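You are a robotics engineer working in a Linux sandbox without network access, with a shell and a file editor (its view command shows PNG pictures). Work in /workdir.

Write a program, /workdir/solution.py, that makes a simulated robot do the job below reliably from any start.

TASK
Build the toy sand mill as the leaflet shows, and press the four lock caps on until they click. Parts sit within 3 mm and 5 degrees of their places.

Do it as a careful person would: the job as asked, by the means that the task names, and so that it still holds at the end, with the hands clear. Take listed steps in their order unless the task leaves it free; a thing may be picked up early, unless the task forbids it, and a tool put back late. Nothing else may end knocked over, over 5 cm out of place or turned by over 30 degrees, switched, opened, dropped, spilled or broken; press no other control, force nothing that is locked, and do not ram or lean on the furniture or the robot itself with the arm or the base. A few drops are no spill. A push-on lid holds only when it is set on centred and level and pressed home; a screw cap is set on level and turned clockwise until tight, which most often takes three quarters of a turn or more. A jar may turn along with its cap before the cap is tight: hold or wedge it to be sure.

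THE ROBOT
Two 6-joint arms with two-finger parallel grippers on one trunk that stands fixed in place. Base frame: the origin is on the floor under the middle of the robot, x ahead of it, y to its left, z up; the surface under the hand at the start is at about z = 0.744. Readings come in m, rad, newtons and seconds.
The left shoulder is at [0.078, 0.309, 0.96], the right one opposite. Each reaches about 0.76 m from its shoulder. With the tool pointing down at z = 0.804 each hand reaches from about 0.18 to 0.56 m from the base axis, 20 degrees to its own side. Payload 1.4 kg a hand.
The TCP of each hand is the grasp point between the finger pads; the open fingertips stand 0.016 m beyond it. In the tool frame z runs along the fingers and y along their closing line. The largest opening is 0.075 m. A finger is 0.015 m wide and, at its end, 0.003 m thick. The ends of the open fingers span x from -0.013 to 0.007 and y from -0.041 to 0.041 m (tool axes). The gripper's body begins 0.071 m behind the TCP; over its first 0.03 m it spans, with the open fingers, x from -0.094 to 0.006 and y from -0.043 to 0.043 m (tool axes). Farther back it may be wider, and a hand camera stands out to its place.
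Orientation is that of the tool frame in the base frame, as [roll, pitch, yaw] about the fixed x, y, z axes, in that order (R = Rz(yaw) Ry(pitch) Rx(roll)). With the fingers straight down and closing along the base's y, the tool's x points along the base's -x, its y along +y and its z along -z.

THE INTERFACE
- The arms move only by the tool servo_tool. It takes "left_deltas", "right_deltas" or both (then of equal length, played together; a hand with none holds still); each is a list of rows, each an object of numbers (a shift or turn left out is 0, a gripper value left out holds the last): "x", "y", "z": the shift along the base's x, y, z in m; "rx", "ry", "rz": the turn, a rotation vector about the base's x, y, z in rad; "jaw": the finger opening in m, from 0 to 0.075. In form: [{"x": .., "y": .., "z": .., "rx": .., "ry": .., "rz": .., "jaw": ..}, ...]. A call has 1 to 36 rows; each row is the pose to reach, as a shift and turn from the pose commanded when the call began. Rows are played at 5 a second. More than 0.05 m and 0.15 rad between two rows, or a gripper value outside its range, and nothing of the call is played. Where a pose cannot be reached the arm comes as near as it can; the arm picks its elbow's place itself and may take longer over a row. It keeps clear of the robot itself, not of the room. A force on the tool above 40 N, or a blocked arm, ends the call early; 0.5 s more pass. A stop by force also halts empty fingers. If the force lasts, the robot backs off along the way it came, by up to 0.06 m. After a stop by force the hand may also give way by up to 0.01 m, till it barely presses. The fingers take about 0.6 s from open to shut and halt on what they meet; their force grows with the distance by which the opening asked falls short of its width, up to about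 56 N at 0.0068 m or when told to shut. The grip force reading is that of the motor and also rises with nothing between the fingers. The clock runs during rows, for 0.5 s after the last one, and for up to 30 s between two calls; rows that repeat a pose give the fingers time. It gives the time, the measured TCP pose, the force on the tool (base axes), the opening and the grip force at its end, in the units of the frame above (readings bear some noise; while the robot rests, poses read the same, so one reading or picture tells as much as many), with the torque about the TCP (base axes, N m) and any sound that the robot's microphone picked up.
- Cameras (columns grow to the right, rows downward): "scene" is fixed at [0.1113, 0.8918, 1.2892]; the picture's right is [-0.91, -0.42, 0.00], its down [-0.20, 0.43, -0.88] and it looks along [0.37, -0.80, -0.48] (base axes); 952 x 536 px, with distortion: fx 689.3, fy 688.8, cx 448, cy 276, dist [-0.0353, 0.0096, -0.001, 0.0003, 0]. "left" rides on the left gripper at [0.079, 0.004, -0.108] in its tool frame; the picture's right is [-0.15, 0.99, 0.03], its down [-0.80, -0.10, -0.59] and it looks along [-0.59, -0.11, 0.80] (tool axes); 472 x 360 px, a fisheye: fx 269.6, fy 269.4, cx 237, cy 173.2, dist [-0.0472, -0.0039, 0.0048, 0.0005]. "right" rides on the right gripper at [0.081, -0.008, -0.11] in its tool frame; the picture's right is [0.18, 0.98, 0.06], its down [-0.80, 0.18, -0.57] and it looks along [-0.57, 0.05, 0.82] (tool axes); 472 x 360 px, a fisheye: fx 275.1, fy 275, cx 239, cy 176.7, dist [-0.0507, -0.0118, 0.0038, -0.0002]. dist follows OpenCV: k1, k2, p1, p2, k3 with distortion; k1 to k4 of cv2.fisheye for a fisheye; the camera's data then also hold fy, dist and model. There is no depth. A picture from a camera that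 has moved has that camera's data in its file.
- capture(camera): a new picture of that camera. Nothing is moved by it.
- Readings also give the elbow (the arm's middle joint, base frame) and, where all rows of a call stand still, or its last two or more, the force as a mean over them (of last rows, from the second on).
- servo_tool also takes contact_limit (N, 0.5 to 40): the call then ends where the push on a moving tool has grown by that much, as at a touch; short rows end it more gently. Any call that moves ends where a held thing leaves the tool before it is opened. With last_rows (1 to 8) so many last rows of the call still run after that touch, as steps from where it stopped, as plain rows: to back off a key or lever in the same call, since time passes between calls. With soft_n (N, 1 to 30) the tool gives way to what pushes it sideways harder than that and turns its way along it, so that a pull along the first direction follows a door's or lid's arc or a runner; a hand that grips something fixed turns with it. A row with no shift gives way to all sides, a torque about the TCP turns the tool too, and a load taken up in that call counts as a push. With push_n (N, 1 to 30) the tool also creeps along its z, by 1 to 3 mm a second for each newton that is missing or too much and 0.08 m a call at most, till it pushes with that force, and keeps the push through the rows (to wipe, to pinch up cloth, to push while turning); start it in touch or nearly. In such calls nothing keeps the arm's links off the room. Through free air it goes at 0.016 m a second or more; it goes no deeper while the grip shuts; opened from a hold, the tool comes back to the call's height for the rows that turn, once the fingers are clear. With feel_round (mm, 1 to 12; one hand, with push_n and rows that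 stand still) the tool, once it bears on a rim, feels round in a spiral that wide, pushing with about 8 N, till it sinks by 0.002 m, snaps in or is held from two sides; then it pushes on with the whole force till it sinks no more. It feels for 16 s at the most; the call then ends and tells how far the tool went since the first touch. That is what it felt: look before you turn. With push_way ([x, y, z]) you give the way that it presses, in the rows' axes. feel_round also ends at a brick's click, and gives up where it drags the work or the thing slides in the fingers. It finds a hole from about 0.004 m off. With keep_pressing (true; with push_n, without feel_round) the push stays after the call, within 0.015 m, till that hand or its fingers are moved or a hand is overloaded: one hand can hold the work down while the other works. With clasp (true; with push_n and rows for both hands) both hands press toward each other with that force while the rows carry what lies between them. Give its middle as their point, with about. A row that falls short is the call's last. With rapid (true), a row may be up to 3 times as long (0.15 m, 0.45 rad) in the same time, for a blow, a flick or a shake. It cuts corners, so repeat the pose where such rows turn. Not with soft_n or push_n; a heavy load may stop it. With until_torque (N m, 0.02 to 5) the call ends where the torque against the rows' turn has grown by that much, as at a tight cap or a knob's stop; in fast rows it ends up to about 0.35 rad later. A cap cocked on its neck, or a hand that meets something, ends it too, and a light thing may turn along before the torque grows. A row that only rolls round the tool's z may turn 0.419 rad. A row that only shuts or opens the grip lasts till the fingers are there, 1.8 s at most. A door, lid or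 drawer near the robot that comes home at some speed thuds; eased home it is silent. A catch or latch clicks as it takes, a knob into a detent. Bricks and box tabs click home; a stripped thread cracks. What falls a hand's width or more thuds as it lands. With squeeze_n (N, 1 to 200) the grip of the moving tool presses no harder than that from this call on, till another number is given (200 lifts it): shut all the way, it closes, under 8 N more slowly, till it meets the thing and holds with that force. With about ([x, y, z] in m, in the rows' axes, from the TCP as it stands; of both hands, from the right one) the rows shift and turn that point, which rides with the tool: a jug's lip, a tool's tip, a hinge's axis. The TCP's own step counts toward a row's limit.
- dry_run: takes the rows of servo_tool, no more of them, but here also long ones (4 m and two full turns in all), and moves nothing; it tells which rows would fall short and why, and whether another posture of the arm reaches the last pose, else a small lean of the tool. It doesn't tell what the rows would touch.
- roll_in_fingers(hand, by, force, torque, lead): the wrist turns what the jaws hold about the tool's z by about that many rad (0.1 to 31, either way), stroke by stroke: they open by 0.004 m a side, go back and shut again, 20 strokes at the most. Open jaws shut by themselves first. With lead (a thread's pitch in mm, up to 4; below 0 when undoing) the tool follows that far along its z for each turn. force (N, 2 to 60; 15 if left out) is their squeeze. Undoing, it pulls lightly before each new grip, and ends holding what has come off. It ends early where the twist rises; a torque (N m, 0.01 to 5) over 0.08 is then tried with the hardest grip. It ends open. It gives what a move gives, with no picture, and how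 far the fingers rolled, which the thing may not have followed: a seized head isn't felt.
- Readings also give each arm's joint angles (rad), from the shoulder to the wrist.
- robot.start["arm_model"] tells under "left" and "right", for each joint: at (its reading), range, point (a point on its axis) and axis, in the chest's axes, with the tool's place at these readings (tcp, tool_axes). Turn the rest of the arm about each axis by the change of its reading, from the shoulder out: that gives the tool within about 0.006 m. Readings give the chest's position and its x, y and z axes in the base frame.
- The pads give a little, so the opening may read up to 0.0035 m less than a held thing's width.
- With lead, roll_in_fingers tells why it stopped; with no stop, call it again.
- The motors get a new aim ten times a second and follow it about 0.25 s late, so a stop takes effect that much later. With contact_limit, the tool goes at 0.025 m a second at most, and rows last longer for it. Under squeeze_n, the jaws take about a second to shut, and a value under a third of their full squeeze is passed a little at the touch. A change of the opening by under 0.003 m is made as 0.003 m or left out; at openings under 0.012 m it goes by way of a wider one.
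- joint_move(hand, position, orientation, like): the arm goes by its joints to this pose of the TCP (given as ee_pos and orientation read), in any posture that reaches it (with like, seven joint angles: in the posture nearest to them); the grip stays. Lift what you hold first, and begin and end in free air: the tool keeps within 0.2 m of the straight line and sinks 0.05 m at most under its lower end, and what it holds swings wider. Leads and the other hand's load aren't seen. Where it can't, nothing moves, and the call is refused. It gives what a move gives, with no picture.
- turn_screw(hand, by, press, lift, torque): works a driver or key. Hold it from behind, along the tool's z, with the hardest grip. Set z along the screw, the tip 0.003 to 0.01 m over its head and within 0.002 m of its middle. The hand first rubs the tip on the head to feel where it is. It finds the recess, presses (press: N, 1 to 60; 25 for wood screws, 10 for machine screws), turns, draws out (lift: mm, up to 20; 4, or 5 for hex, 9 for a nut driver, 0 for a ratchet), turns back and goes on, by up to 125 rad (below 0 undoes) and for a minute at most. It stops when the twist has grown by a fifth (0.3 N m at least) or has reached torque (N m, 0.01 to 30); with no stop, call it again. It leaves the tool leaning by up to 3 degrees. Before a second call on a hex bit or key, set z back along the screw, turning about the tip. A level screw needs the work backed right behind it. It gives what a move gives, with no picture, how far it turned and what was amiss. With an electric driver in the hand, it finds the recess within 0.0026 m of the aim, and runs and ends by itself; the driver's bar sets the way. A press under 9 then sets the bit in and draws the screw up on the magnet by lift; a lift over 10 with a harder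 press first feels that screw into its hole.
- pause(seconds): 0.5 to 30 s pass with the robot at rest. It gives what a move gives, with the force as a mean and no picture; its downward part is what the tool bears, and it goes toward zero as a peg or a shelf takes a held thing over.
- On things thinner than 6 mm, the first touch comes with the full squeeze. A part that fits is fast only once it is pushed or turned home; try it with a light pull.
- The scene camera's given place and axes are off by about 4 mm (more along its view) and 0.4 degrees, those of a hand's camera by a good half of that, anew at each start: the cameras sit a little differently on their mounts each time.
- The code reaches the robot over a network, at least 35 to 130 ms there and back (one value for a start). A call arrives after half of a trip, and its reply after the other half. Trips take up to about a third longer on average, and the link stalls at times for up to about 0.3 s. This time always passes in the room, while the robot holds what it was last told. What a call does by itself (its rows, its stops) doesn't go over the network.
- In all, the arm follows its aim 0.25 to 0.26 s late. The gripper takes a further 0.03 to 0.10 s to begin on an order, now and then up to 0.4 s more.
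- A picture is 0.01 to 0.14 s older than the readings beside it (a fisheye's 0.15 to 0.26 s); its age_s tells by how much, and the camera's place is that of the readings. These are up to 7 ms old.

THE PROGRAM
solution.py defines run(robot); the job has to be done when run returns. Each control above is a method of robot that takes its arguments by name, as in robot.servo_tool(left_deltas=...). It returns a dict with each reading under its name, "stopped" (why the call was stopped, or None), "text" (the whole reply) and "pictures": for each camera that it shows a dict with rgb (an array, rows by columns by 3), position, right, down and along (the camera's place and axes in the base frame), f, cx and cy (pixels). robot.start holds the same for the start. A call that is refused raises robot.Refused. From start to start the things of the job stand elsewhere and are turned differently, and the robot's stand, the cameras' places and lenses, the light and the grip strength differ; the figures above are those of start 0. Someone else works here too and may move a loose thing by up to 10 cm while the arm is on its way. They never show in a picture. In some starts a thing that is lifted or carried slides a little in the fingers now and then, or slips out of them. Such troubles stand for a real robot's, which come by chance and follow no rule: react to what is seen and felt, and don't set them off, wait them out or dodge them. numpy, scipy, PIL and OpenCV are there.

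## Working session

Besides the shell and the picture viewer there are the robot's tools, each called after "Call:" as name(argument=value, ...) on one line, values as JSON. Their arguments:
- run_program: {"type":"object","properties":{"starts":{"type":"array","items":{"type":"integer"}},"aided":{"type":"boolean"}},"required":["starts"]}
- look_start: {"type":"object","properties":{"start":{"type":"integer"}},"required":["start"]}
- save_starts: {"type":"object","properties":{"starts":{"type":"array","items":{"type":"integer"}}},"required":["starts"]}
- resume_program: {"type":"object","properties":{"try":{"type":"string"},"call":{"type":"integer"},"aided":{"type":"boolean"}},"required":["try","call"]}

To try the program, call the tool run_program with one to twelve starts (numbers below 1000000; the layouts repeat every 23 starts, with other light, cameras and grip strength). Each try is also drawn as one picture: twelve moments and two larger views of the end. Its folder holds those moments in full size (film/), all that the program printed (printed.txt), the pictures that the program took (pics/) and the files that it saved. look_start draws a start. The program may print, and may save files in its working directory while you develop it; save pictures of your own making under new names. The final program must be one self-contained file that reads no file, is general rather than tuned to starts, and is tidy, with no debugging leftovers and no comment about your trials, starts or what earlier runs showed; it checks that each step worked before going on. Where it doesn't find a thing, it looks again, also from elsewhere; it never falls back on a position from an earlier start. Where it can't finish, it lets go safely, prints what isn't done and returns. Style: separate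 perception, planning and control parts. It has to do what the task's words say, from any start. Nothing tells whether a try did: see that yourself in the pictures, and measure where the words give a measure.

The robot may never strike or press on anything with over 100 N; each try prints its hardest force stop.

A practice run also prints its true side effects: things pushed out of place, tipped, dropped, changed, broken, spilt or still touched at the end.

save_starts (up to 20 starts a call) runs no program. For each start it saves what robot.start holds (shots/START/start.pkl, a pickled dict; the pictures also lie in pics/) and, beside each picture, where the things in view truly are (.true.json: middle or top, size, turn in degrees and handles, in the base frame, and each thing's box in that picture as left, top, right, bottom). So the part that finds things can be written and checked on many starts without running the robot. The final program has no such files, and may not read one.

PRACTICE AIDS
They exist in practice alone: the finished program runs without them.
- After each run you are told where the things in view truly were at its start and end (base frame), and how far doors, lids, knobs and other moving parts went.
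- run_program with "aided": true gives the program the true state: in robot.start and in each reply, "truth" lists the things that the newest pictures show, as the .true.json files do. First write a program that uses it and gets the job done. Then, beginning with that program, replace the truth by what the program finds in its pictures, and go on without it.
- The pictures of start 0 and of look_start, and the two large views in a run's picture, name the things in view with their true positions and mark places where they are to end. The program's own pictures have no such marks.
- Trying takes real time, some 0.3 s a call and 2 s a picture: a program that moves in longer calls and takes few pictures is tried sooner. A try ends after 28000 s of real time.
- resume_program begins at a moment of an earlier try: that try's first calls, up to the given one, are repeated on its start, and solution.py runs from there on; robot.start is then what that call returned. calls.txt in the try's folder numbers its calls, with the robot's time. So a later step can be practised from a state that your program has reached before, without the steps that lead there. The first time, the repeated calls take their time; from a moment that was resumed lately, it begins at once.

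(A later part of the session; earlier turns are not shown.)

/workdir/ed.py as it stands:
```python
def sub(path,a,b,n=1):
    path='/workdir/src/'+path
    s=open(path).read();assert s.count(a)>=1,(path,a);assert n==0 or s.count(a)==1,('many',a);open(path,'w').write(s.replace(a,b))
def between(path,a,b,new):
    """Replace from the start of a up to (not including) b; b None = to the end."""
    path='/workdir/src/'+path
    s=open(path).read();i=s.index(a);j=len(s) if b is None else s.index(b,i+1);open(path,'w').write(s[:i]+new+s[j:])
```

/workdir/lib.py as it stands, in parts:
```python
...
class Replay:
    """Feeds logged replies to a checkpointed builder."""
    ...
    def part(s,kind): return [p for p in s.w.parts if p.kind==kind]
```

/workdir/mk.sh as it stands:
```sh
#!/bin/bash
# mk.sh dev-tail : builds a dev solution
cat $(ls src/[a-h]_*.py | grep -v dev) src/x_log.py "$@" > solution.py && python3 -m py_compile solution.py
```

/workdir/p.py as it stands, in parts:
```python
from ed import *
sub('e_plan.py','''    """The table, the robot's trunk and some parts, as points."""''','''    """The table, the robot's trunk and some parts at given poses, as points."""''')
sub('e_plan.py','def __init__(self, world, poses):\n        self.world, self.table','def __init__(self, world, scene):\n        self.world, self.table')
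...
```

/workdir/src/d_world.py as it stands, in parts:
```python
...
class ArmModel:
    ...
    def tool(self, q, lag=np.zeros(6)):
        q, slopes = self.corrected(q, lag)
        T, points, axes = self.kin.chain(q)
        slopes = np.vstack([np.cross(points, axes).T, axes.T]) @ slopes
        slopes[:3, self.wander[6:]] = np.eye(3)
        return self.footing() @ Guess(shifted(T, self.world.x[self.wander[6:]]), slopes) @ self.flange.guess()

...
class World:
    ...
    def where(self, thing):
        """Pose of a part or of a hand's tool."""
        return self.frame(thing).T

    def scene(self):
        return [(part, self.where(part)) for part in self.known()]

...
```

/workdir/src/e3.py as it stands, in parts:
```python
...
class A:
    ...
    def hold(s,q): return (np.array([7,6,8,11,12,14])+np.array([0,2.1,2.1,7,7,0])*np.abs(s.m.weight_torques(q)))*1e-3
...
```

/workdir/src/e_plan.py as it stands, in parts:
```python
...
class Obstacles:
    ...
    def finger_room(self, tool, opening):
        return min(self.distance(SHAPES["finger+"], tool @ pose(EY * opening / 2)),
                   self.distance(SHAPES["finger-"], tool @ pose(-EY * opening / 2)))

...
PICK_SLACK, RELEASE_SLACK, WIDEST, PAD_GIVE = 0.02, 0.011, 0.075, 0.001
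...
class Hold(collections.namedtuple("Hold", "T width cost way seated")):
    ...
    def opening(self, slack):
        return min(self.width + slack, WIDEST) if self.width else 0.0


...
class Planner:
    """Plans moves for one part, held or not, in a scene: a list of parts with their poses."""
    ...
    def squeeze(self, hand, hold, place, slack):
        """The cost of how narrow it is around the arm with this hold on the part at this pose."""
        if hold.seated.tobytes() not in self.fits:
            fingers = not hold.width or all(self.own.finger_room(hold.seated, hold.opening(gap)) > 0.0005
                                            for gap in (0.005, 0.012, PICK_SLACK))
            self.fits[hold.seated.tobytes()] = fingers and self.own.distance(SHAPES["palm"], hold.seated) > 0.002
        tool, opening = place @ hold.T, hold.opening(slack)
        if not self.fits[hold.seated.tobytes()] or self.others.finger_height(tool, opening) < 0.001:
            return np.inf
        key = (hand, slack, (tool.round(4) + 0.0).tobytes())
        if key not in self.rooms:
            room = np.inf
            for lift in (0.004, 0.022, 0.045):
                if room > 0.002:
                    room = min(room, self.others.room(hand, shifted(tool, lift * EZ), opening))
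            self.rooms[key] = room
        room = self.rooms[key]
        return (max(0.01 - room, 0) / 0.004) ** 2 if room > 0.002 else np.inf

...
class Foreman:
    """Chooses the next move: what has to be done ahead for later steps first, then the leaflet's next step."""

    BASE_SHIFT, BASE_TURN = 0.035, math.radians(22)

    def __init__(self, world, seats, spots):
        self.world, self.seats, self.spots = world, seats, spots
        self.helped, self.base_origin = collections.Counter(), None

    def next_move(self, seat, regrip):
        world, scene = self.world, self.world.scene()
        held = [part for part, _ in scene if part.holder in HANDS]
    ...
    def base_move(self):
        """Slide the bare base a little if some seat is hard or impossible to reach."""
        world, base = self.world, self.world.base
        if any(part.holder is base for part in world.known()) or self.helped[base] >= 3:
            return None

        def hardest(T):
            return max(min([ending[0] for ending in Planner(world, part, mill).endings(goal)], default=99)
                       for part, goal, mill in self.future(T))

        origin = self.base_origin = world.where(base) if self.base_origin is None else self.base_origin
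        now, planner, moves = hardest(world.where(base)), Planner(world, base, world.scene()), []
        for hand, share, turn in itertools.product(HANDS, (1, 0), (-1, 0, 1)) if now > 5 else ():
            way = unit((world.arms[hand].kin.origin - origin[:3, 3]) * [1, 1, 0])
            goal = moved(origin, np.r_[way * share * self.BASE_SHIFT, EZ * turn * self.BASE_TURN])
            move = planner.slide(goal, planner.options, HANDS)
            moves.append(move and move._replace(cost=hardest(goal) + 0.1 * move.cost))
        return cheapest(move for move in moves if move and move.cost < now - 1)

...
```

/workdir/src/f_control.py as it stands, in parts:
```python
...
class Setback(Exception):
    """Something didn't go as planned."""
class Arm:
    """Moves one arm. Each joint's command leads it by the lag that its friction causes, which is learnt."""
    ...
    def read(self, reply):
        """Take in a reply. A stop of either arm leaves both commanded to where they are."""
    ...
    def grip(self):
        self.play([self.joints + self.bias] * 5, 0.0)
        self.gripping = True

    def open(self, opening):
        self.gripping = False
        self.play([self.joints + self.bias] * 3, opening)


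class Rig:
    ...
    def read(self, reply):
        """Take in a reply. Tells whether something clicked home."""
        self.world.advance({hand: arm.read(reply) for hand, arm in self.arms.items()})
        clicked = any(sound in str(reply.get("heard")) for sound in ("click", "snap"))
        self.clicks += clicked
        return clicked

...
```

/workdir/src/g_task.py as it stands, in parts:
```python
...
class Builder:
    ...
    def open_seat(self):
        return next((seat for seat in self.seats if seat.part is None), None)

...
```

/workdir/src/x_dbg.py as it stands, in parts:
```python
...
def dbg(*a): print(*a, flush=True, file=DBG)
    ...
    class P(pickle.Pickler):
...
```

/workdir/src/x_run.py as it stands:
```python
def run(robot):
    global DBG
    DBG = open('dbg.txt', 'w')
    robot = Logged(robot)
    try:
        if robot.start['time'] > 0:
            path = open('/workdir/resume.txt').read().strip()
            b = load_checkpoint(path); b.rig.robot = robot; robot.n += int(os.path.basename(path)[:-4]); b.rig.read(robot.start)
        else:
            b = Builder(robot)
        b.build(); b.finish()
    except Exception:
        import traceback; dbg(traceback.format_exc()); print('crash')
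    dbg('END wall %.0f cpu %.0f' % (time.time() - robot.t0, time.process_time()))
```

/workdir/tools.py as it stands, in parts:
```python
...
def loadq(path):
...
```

```bash
cd /workdir; python3 - <<'E'
from ed import *
sub('e_plan.py','if now > 5 else ():','if now > self.TOO_HARD else ():')
sub('e_plan.py','BASE_SHIFT, BASE_TURN = 0.035, math.radians(22)','BASE_SHIFT, BASE_TURN, TOO_HARD = 0.035, math.radians(22), 3.6')
E
cat > t56.py <<'E'
from lib import *
np.set_printoptions(precision=1,suppress=True)
for run,c in(('015_start34',212),('015_start80',223)):
    R=Replay(run,c);b=R.b;m=b.foreman.next_move(b.open_seat(),False);P=Planner(R.w,m.part,R.w.scene());t=R.w.where(m.part)@m.hold.T
    print(m.part.kind,m.cost,m.hold.cost,np.degrees(np.arctan2(-t[2,0],-t[2,2])),m.hold.T[:3,3]*1000,[round(1000*P.own.finger_room(m.hold.seated,m.hold.opening(g)),1) for g in np.arange(0,0.022,0.002)])
E
python3 t56.py; cat src/b_shapes.py
```

```text
small 6.472118654994383 8 29.999999999999996 [ -0.1 -32.8   9.5] [np.float64(-0.1), np.float64(0.7), np.float64(0.7), np.float64(0.7), np.float64(0.7), np.float64(0.7), np.float64(1.2), np.float64(1.2), np.float64(1.2), np.float64(1.9), np.float64(2.9)]
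small 6.566348928671182 8 29.999999999999996 [ -0.2 -32.6   9.5] [np.float64(-0.1), np.float64(0.6), np.float64(0.6), np.float64(0.6), np.float64(0.6), np.float64(0.7), np.float64(1.1), np.float64(1.1), np.float64(1.3), np.float64(1.7), np.float64(2.7)]


# ======================================================================================
# Shapes of the parts and of the robot (mm; the kit's true scale is measured at run time)
# ======================================================================================

PIN_X, PIN_Y, PIN_RADIUS, PIN_HEIGHT = 38.27, 34.45, 4.88, 13.5
PLATE_HEIGHT, POST_RADIUS = 11.3, 9.27
POST_HEIGHT = {"short": 55.6, "tall": 83.7}
BAR_TOP = {"short": 37.0, "tall": 47.5}
PADDLE_RADIUS, DRUM_RADIUS = {"big": 36.1, "small": 26.6}, {"big": 29.55, "small": 20.5}
DRUM_HALF, AXLE_RADIUS = 16.15, 3.9
DECK_THICKNESS, DECK_SINK, COLLAR_RADIUS, COLLAR_TOP = 5.0, 1.3, 23.6, 21.0
HOPPER_RADIUS, HOPPER_WALL, HOPPER_HEIGHT, LEDGE_HEIGHT = 35.8, 2.0, 52.6, 46.2
SPOUT_RADIUS, SPOUT_HEIGHT = 18.5, 10.2
SIEVE_RADIUS, KNOB_RADIUS, KNOB_TOP, CAP_RADIUS, CAP_HEIGHT = 32.67, 7.8, 22.4, 9.08, 15.2
TIP_LENGTH, TIP_HALF = 16.5, 6.5
BEAM_FRONT, BEAM_HALF, BEAM_FOOT, BEAM_TOP = 160, 440, 780, 860
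KIT = {"base": 1, "tall": 2, "short": 2, "hopper": 1, "sieve": 1, "big": 1, "small": 1, "deck": 1, "cap": 4}
NAMES = {"base": "mill base", "short": "short side frame", "tall": "tall side frame", "big": "big paddle wheel",
         "small": "small paddle wheel", "deck": "top deck", "cap": "lock cap", "hopper": "sand hopper",
         "sieve": "hopper sieve"}
FRAMES, WHEELS, ROUND = ("short", "tall"), ("big", "small"), ("cap", "hopper", "sieve")
PINNED = FRAMES + ("deck", "cap")
LEANS = {kind: np.radians(angles) for kind, angles in {
    "base": [0], "short": [0, 90], "tall": [0, 90], "big": [0, 44], "small": [0, 35], "deck": [0], "cap": [0, 90],
    "hopper": [0, 68, 180], "sieve": [0, 142]}.items()}
CORNERS = [(1, 1), (1, -1), (-1, -1), (-1, 1)]
MM = 0.001


def lean_of(kind, T):
    """How far a part at this pose leans from the way it stands in the mill."""
    return math.asin(min(abs(T[2, 1]), 1)) if kind in WHEELS else math.acos(np.clip(T[2, 2], -1, 1))


def symmetries(kind):
    count = 24 if kind in ROUND else 2
    return np.array([pose(turn=rot(EZ * 2 * math.pi * k / count)) for k in range(count)])


class Piece:
    """A convex solid, given by its corners."""

    def __init__(self, corners, edged):
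        self.corners = np.asarray(corners, float) * MM
        self.centre = (self.corners.min(0) + self.corners.max(0)) / 2
        self.radius = np.linalg.norm(self.corners - self.centre, axis=1).max()
        self.planes = np.unique(ConvexHull(self.corners).equations.round(7), axis=0)
        self.edged = edged

    def distance(self, points):
        return (points @ self.planes[:, :3].T + self.planes[:, 3]).max(1)


class Shape:
    """A union of convex pieces. Pictures are searched for the outlines of the edged pieces and for the marks:
    level loops, each with the depth of the wall below it."""

    def __init__(self, edged=(), plain=(), marks=()):
        self.pieces = [Piece(p, True) for p in edged] + [Piece(p, False) for p in plain]
        self.marks = [(loop * MM, wall * MM) for loop, wall in marks]
        self.corners = np.vstack([p.corners for p in self.pieces])
        self.low, self.high = self.corners.min(0), self.corners.max(0)
        self.centre = (self.low + self.high) / 2
        self.radius = np.linalg.norm(self.corners - self.centre, axis=1).max()

    def distance(self, points):
        return np.min([piece.distance(points) for piece in self.pieces], axis=0)

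    @functools.lru_cache(maxsize=None)
    def spread(self, count, depth):
        """Well spread points that lie at least that deep inside."""
        points = np.random.default_rng(0).uniform(self.low, self.high, (12000, 3))
        points = np.vstack([points, self.corners])
        distance = self.distance(points)
        points = points[distance <= max(-depth, 0.6 * distance.min()) + 1e-6]
        gaps, chosen = np.linalg.norm(points - self.centre, axis=1) + 0.01, []
        for _ in range(count):
            chosen.append(points[gaps.argmax()])
            gaps = np.minimum(gaps, np.linalg.norm(points - chosen[-1], axis=1))
        return np.array(chosen)

    def skin(self):
        """Points on the surface, about 4 mm apart."""
        points = [self.corners]
        for piece in self.pieces:
            for triangle in piece.corners[ConvexHull(piece.corners).simplices]:
                n = int(np.linalg.norm(triangle - triangle[[1, 2, 0]], axis=1).max() / 0.004) + 1
                points.append(np.array([(i, j, n - i - j) for i in range(n + 1) for j in range(n + 1 - i)]) @ triangle / n)
        points = np.vstack(points)
        points = points[self.distance(points) > -0.0003]
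        return points[np.unique((points / 0.004).round(), axis=0, return_index=True)[1]]


def circle(radius, count, x=0.0, y=0.0):
    angle = np.arange(count) * 2 * math.pi / count
    radius = radius * (1 + (math.pi / count) ** 2 / 3)
    return np.c_[x + radius * np.cos(angle), y + radius * np.sin(angle)]


def level(outline, z):
    return np.c_[outline, np.full(len(outline), float(z))]


def lathe(profile, count, x=0.0, y=0.0):
    return np.vstack([level(circle(r, count, x, y), z) for r, z in profile])


def domed(radius, foot, top, fillet):
    return [(radius, foot)] + [(radius - fillet * (1 - math.cos(a)), top - fillet * (1 - math.sin(a)))
                               for a in np.radians([0, 30, 60, 90])]


def box(x, y, z):
    return np.array(list(itertools.product(x, y, z)), float)


def pin(x, y, foot):
    return lathe(domed(PIN_RADIUS, foot, foot + PIN_HEIGHT, 3.25), 12, x, y)


def base_shape():
    def rim(inset, z):
        angle = np.radians(np.arange(0, 91, 11.25))
        corner = np.c_[61.6 + (29 - inset) * np.cos(angle), 33.9 + (29 - inset) * np.sin(angle)]
        return level(np.vstack([corner * signs for signs in CORNERS]), z)
    plate = np.vstack([rim(1.35, 0), rim(0, 1.2), rim(0, PLATE_HEIGHT - 1.75), rim(1.75, PLATE_HEIGHT)])
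    return Shape([plate] + [pin(i * PIN_X, j * PIN_Y, PLATE_HEIGHT) for i, j in CORNERS])


def frame_shape(kind):
    top, bar = POST_HEIGHT[kind], BAR_TOP[kind]
    horn = [(4.65, 0), (4.65, 7.2), (7.2, 11.8), (12.6, 11.8), (18.9, 0)]
    pieces = [box((-31, 31), (-4.75, 4.75), (bar - 14.9, bar))]
    for side in (1, -1):
        pieces += [lathe([(POST_RADIUS, 0), (POST_RADIUS, top - 1.6), (POST_RADIUS - 1.6, top)], 20, side * PIN_X),
                   pin(side * PIN_X, 0, top),
                   np.array([(side * x, y, bar + z) for y in (-4.75, 4.75) for x, z in horn])]
    return Shape(pieces)


def wheel_shape(kind):
    rollers = [(DRUM_RADIUS[kind], DRUM_HALF, 28), (6.55, 28.25, 14), (AXLE_RADIUS, 44.75, 12)]
    paddle = box((-PADDLE_RADIUS[kind], PADDLE_RADIUS[kind]), (-DRUM_HALF, DRUM_HALF), (-1.4, 1.4))
    return Shape([lathe([(r, -half), (r, half)], count)[:, [0, 2, 1]] for r, half, count in rollers]
                 + [paddle @ rot(EY * math.radians(22.5 + 45 * k)).T for k in range(4)])


def deck_shape():
    holes = [(level(circle(4.53, 14, i * PIN_X, j * PIN_Y), DECK_THICKNESS), 0) for i, j in CORNERS]
    edge = level(np.array(CORNERS) * [52.2, 48.14], DECK_THICKNESS)
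    return Shape(plain=[np.vstack([edge, edge * [1, 1, 0]]),
                        lathe([(COLLAR_RADIUS, DECK_THICKNESS), (COLLAR_RADIUS, COLLAR_TOP)], 28)],
                 marks=holes + [(edge, DECK_THICKNESS)])


def hopper_shape():
    outer, inner = circle(HOPPER_RADIUS, 24), circle(HOPPER_RADIUS - HOPPER_WALL, 24)
    sectors = [np.vstack([outer[[k - 1, k]], inner[[k - 1, k]]]) for k in range(24)]
    rim = [np.vstack([level(sector, 43.5), level(sector, HOPPER_HEIGHT)]) for sector in sectors]
    funnel = lathe([(20.5, SPOUT_HEIGHT), (HOPPER_RADIUS - 0.2, 43.5), (HOPPER_RADIUS - 0.2, LEDGE_HEIGHT)], 24)
    return Shape(rim + [lathe([(SPOUT_RADIUS, 0), (SPOUT_RADIUS, SPOUT_HEIGHT)], 24)], [funnel])


def finger_shape(side):
    """In tool axes, with the pad's face at y = 0."""
    tip = [(5.9, -0.1, 16.5), (5.9, 2.8, 16.5), (-7.2, -0.1, 16.5), (-7.2, 2.8, 16.5), (5.55, 8.1, -12),
           (5.55, 1.4, -55), (5.55, 15, -55), (-50, 1.4, -35), (-50, 12, -35), (-50, 1.4, -55), (-50, 15, -55)]
    root = [(5.5, 8, -12), (-20, 8, -12), (5.5, 27, -50), (5.5, 27, -58), (5.5, 1, -58), (-50, 1, -35),
            (-95, 1, -52), (-95, 1, -58), (-95, 25, -58), (-95, 25, -52)]
    return Shape([np.array(tip) * [1, side, 1]], [np.array(root) * [1, side, 1]])


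SHAPES = {
    "base": base_shape(), "deck": deck_shape(), "hopper": hopper_shape(),
    "short": frame_shape("short"), "tall": frame_shape("tall"),
    "big": wheel_shape("big"), "small": wheel_shape("small"),
    "sieve": Shape([lathe([(SIEVE_RADIUS, 0), (SIEVE_RADIUS, 2.3)], 32),
                    lathe([(KNOB_RADIUS, 2.3), (KNOB_RADIUS, KNOB_TOP - 1.5), (KNOB_RADIUS - 1.5, KNOB_TOP)], 16)]),
    "cap": Shape([lathe(domed(CAP_RADIUS, 0, CAP_HEIGHT, 4.0), 20)]),
    "finger+": finger_shape(1), "finger-": finger_shape(-1),
    "palm": Shape(plain=[box((-94, 7), (-46, 46), (-86, -55)), lathe([(32, -86), (32, -200)], 10, -44)]),
    "bracket": Shape(plain=[box((-15, 75), (-12, 12), (-128, -114)), box((70, 100), (-22, 22), (-136, -105))]),
    "link": Shape(plain=[lathe([(45, -30), (45, 290)], 8)]),
    "wrist": Shape(plain=[lathe([(48, -40), (48, 105)], 8)]),
    "beam": Shape(plain=[box((0, BEAM_FRONT + 6), (-BEAM_HALF, BEAM_HALF), (BEAM_FOOT, BEAM_TOP + 4))]),
}
# How the sieve can rest in the hopper: on the ledge, with some play, or cocked with one side on the rim.
SIEVE_RESTS = ([pose(MM * spot) for spot in level(np.vstack([(0, 0), circle(0.8, 6)]), LEDGE_HEIGHT)]
               + [pose(MM * spot, rot(0.11 * unit(np.cross(spot, EZ)))) for spot in level(circle(1.8, 12), LEDGE_HEIGHT + 3.2)])
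```

```bash
cd /workdir; python3 - <<'E'
from ed import *
sub('e_plan.py','''hold.opening(gap)) > 0.0005
                                            for gap in (0.005, 0.012, PICK_SLACK))''','''hold.opening(gap)) > room
                                            for gap, room in ((0.005, 0.0005), (0.011, 0.0014)))''')
E
python3 t56.py; (timeout 550 python3 t15.py 0.005 0 1 2 3 4 5 6 7 8 9 10 11 > o1 2>&1 &) ; timeout 550 python3 t15.py 0.005 12 13 14 15 16 17 18 19 20 21 22 > o3 2>&1; sleep 5; cat o1 o3 | cut -d' ' -f1,3- > o4; cut -d' ' -f1,3- o2 | diff - o4
```

```text
small 7.031604994204813 8 45.0 [-0.1 45.6  8.2] [np.float64(0.0), np.float64(0.6), np.float64(0.6), np.float64(0.8), np.float64(1.5), np.float64(2.1), np.float64(3.1), np.float64(4.1), np.float64(5.1), np.float64(6.1), np.float64(7.1)]
small 7.193578928977962 8 45.0 [-0.2 45.4  8.2] [np.float64(0.0), np.float64(0.5), np.float64(0.5), np.float64(0.8), np.float64(1.4), np.float64(2.1), np.float64(3.1), np.float64(4.1), np.float64(5.1), np.float64(6.1), np.float64(7.1)]
1c1
< 0 sh:L20(0) sh:L20p2(3) bi:R38(3) ta:L20(1) ta:L20(1) sm:L10(1) de:R38(1) ca:L20(1) ca:L30(1) ca:R38(2) ca:R38(2) ho:L20(0) si:R38(1)
---
> 0 sh:L20(0) sh:L30p2(3) bi:R38(3) ta:L20(1) ta:L20(1) sm:L10(1) de:R38(1) ca:L20(1) ca:L30(1) ca:R38(2) ca:R38(2) ho:L20(0) si:R38(1)
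3c3
< 2 sh:L20p2(3) sh:L38p2>(4) sh:L30(0) bi:L30(2) ta:L30p2(3) ta:L20(1) sm:L30(3) de:R20>(3) de:L30(1) ca:L38(2) ca:L30(1) ca:L38(2) ca:R45>(4) ca:L30(1) ho:L30(1) si:L38(1)
---
> 2 sh:L20p2(3) sh:L38p2(4) bi:L30(2) ta:L30p2(3) ta:L20(1) sm:L30(3) de:R20>(3) de:L30(1) ca:L38(2) ca:L30(1) ca:L38(2) ca:R45>(4) ca:L30(1) ho:L30(1) si:L38(1)
6c6
< 5 sh:L20(0) sh:L45p2(6) bi:R20>(5) bi:L20(2) ta:L20p2(3) ta:L30p2(3) sm:R30>(8) sm:L30(5) de:L30(0) ca:L20(1) ca:L30(1) ca:R50(3) ca:R38(2) ho:L30(1) si:L38(1)
---
> 5 ba:L20~(1) sh:L20(0) sh:L38p2(4) bi:R20>(4) bi:L20(1) ta:L20p2(3) ta:L30p2(3) sm:R20>(4) sm:L20(1) de:L20(0) ca:L20(1) ca:L30(1) ca:R50(3) ca:R38(2) ho:L20(0) si:L38(1)
11,13c11,13
< 10 sh:L20(0) sh:L45p2>(4) sh:L20(0) bi:L20(1) ta:L20(1) ta:L20(3) sm:R20>(5) sm:L20(2) de:R30(1) ca:L30(1) ca:R30(1) ca:L20(1) ca:R30(3) ho:R38(1) si:L30(1)
< 11 ta:R38p2>(5) sh:R45p2>(4) sh:R30(0) sh:R72p12>(13) sh:R30(0) bi:R64>(8) bi:R20(1) ta:R20(0) ta:R20(0) sm:R30p8>(7) sm:R20(1) de:R30(0) ca:R30(1) ca:R38(2) ca:R20(1) ca:R20(1) ho:R30(1) si:R30(1)
< 12 sh:L20(0) sh:L20p2(6) bi:R30(2) ta:L20(0) ta:L20(0) sm:R20(1) de:R20(0) ca:R20(1) ca:R30(1) ca:L30(1) ca:L30(1) ho:L20(0) si:R30(1)
---
> 10 sh:L20(0) sh:L30p2(4) bi:L20(1) ta:L20(1) ta:L20(3) sm:R20>(5) sm:L20(2) de:R30(1) ca:L30(1) ca:R30(1) ca:L20(1) ca:R30(3) ho:R38(1) si:L30(1)
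> 11 ta:R38p2>(5) sh:R45p2>(4) sh:R30(0) sh:R72p12>(13) sh:R30(0) bi:R64>(8) bi:R20(1) ta:R20(0) ta:R20(0) sm:R45p8>(7) sm:R20(1) de:R30(0) ca:R30(1) ca:R38(2) ca:R20(1) ca:R20(1) ho:R30(1) si:R30(1)
> 12 sh:L20(0) sh:L20p2(5) bi:R30(2) ta:L20(0) ta:L20(0) sm:R20(1) de:R20(0) ca:R20(1) ca:R30(1) ca:L30(1) ca:L30(1) ho:L20(0) si:R30(1)
16c16
< 15 sh:L38p2>(4) sh:L20(0) sh:L38p2(4) bi:L20(1) ta:L20(0) ta:L50p2>(4) ta:L20(0) sm:L38>(4) sm:L20(1) de:R30(0) ca:L20(1) ca:L20(1) ca:R45(3) ca:L45(4) ho:R50(3) si:R38(1)
---
> 15 sh:L30p2(3) sh:L38p2(4) bi:L20(1) ta:L20(0) ta:L50p2>(4) ta:L20(0) sm:L38>(4) sm:L20(1) de:R30(0) ca:L20(1) ca:L20(1) ca:R45(3) ca:L45(4) ho:R50(3) si:R38(1)
```

```bash
cd /workdir; python3 - <<'E'
from ed import *
sub('e_plan.py','((0.005, 0.0005), (0.011, 0.0014))','((0.005, 0.0002), (0.011, 0.0014))')
E
grep -h "held thing left" runs/01[1-5]*/dbg.txt | grep '!!' | cut -c1-120; cat > t57.py <<'E'
from lib import *
import re
np.set_printoptions(precision=3,suppress=True,linewidth=200)
for f in sorted(glob.glob('runs/0*/dbg.txt')):
    lines=open(f).read().split('\n')
    for k,l in enumerate(lines):
        if '!!' in l and 'held thing' in l:
            mv=[m for m in lines[:k] if m.startswith('MOVE')][-1];nx=[m for m in lines[k:] if m.startswith(('MOVE','   examined'))][:2]
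            n=int(l.split()[1]);L=loadq(f[5:-8]);h='left' if 'left hand' in l else 'right'
            print(f[5:-8],n,mv[:100],'\n    at',L[n][2][h+'_ee_pos'],len(L[n][1][h+'_deltas']),l[10:60],'\n   ','\n    '.join(x[:120] for x in nx))
E
python3 t57.py
```

```text
      !! 353 ['stopped in row 9 (right hand): the held thing left the tool; the commanded pose is now the measured one']
      !! 68 ['stopped in row 1 (left hand): the held thing left the tool; the commanded pose is now the measured one']
      !! 366 ['stopped in row 7 (right hand): the held thing left the tool; the commanded pose is now the measured one']
      !! 45 ['heard: thud', 'stopped in row 12 (left hand): the held thing left the tool; the commanded pose is now the 
      !! 380 ['heard: thud, thud', 'stopped in row 9 (right hand): the held thing left the tool; the commanded pose is n
      !! 210 ['stopped in row 8 (left hand): the held thing left the tool; the commanded pose is now the measured one']
      !! 272 ['stopped in row 7 (left hand): the held thing left the tool; the commanded pose is now the measured one']
      !! 430 ['heard: thud', 'stopped in row 9 (left hand): the held thing left the tool; the commanded pose is now the 
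009_start2 374 MOVE cap left tilt 30 width 19 final cost 0.9 [365.2  65.5 737. ] -> [579.6 115.  895.4] call 364 wa 
    at [0.3646, 0.0624, 0.9221] 36 74 ['heard: thud', 'stopped in row 10 (left hand): 
    MOVE cap left tilt 30 width 19 final cost 1.2 [ 516.3 -101.2  736.9] -> [579.7 114.7 895.3] call 378 wall 799 cpu 37
    MOVE cap left tilt 30 width 19 final cost 1.0 [359.3  13.4 736.9] -> [579.6 114.6 895.3] call 396 wall 829 cpu 40
009_start2 389 MOVE cap left tilt 30 width 19 final cost 1.2 [ 516.3 -101.2  736.9] -> [579.7 114.7 895.3] call 378 
    at [0.484, -0.0719, 0.8894] 33 89 ['stopped in row 13 (left hand): the held thing 
    MOVE cap left tilt 30 width 19 final cost 1.0 [359.3  13.4 736.9] -> [579.6 114.6 895.3] call 396 wall 829 cpu 40
    MOVE cap left tilt 28 width 18 relay cost 3.2 [572.5 113.6 933.1] -> [440.  280.  736.9] call 408 wall 857 cpu 43
012_start16 353 MOVE deck right tilt 38 width 46 fit cost 1.2 [441.7 162.  733.6] -> [567.9 -30.8 878.5] call 344 wa 
    at [0.4345, 0.1509, 0.8822] 27 53 ['stopped in row 9 (right hand): the held thing 
       examined deck [444.3 162.4 733.7] True [445.4 162.6 733.8] 1.0
    MOVE deck right tilt 38 width 46 fit cost 1.3 [445.4 162.6 733.8] -> [567.8 -30.9 878.6] call 362 wall 664 cpu 76
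013_start25 68 MOVE short left tilt 10 width 10 fit cost 2.0 [555.2 366.  734.7] -> [536.6 107.1 746.4] call 24 wal 
    at [0.534, 0.1032, 0.8244] 9 8 ['stopped in row 1 (left hand): the held thing l 
    MOVE short left tilt 38 width 19 fit cost 4.3 [659.1 406.8 736.9] -> [597.7 139.3 748.3] call 76 wall 153 cpu 16
    MOVE big left tilt 30 width 33 fit cost 1.6 [ 332.8 -160.9  771.7] -> [565.4 124.4 790.7] call 110 wall 194 cpu 19
013_start63 366 MOVE hopper right tilt 38 width 2 fit cost 1.0 [ 652.3 -234.3  748.8] -> [481.   57.4 902. ] call 35 
    at [0.6392, -0.2682, 0.841] 7 66 ['stopped in row 7 (right hand): the held thing 
       examined hopper [ 652.4 -235.1  748.9] True [ 650.4 -259.9  749. ] 1.0
    MOVE hopper right tilt 38 width 2 fit cost 1.1 [ 650.4 -259.9  749. ] -> [481.1  57.5 902.2] call 375 wall 769 cpu 57
014_start28 45 MOVE short left tilt 20 width 10 fit cost 0.1 [435.9 451.6 736. ] -> [482.1 113.7 747.7] call 36 wal 
    at [0.4476, 0.4225, 0.9219] 36 5 ['heard: thud', 'stopped in row 12 (left hand):  
       examined short [454.3 420.4 736.1] True [410.8 475.2 746.7] -0.01
    MOVE short left tilt 38 width 19 fit cost 3.9 [664.8 148.  736.5] -> [481.8 114.  748.1] call 54 wall 157 cpu 40
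014_start57 380 MOVE cap right tilt 20 width 18 fit cost 1.1 [ 332.6 -200.2  739.4] -> [ 533.4 -319.7  894.7] call 3 
    at [0.3241, -0.1911, 0.8959] 31 80 ['heard: thud, thud', 'stopped in row 9 (right  
       examined cap [ 331.3 -198.6  739.4] False [ 331.3 -198.6  739.4] 1.0
       examined cap [ 331.3 -198.6  739.2] False [ 331.3 -198.6  739.2] 1.0
015_start28 210 MOVE small left tilt 20 width 33 fit cost 0.2 [349.4 126.5 779.3] -> [516.8 126.3 857.7] call 209 wa 
    at [0.3727, 0.1027, 0.866] 34 10 ['stopped in row 8 (left hand): the held thing  
       examined small [384.2 108.1 762.6] True [377.8  99.8 762.1] 1.0
    MOVE small left tilt 20 width 33 fit cost 2.2 [377.8  99.8 762.1] -> [516.9 126.3 857.7] call 219 wall 436 cpu 55
015_start28 272 MOVE cap left tilt 20 width 19 fit cost 0.5 [384.7 -97.  737. ] -> [471.2 152.7 896.1] call 265 wall 
    at [0.3777, -0.1061, 0.7916] 7 72 ['stopped in row 7 (left hand): the held thing  
       examined cap [386.3 -97.4 737. ] True [ 402.  -118.9  737. ] 1.0
    MOVE cap left tilt 20 width 19 fit cost 1.0 [ 402.  -118.9  737. ] -> [471.  152.9 896.1] call 281 wall 540 cpu 65
015_start54 430 MOVE hopper left tilt 20 width 2 fit cost 0.0 [541.3 396.8 745.6] -> [428.8  89.5 903.9] call 416 wa 
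    at [0.5191, 0.2534, 0.969] 17 30 ['heard: thud', 'stopped in row 9 (left hand):  
       examined hopper [520.7 218.  745.5] True [468.5 322.8 763.1] 0.37
       examined hopper [468.5 322.8 763.1] True [469.4 322.8 762.7] 0.37
```

```bash
cd /workdir; cat > src/x_drop.py <<'E'

_follow = Arm.follow
def follow_and_drop(self, path, jaw=None, free=True):
    rig = self.rig; path = list(path)
    if not hasattr(rig, 'rng'): rig.rng = np.random.default_rng(int(abs(rig.robot.start['left_force'][0] * 1e3 + rig.robot.start['pictures']['scene']['f'] * 1e4))); rig.drops = 0
    held = rig.world.held(self.hand)
    if self.gripping and held and len(path) > 14 and rig.drops < 4 and rig.rng.random() < 0.25:
        rig.drops += 1; k = int(rig.rng.integers(3, 14))
        _follow(self, path[:k], jaw, free); self.open(self.gap + 0.012); self.grip()
        dbg('SETBACK FORCED DROP', self.tool[:3, 3] * 1000)
        raise Setback('forced drop')
    _follow(self, path, jaw, free)
Arm.follow = follow_and_drop
E
./mk.sh src/x_dbg.py src/x_drop.py src/x_run.py; grep -n "def held" -A3 src/d_world.py
```

```text
206:    def held(self, hand):
207-        return next((part for part in self.known() if part.holder == hand), None)
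208-
209-    def frame(self, holder, cache=None):
```

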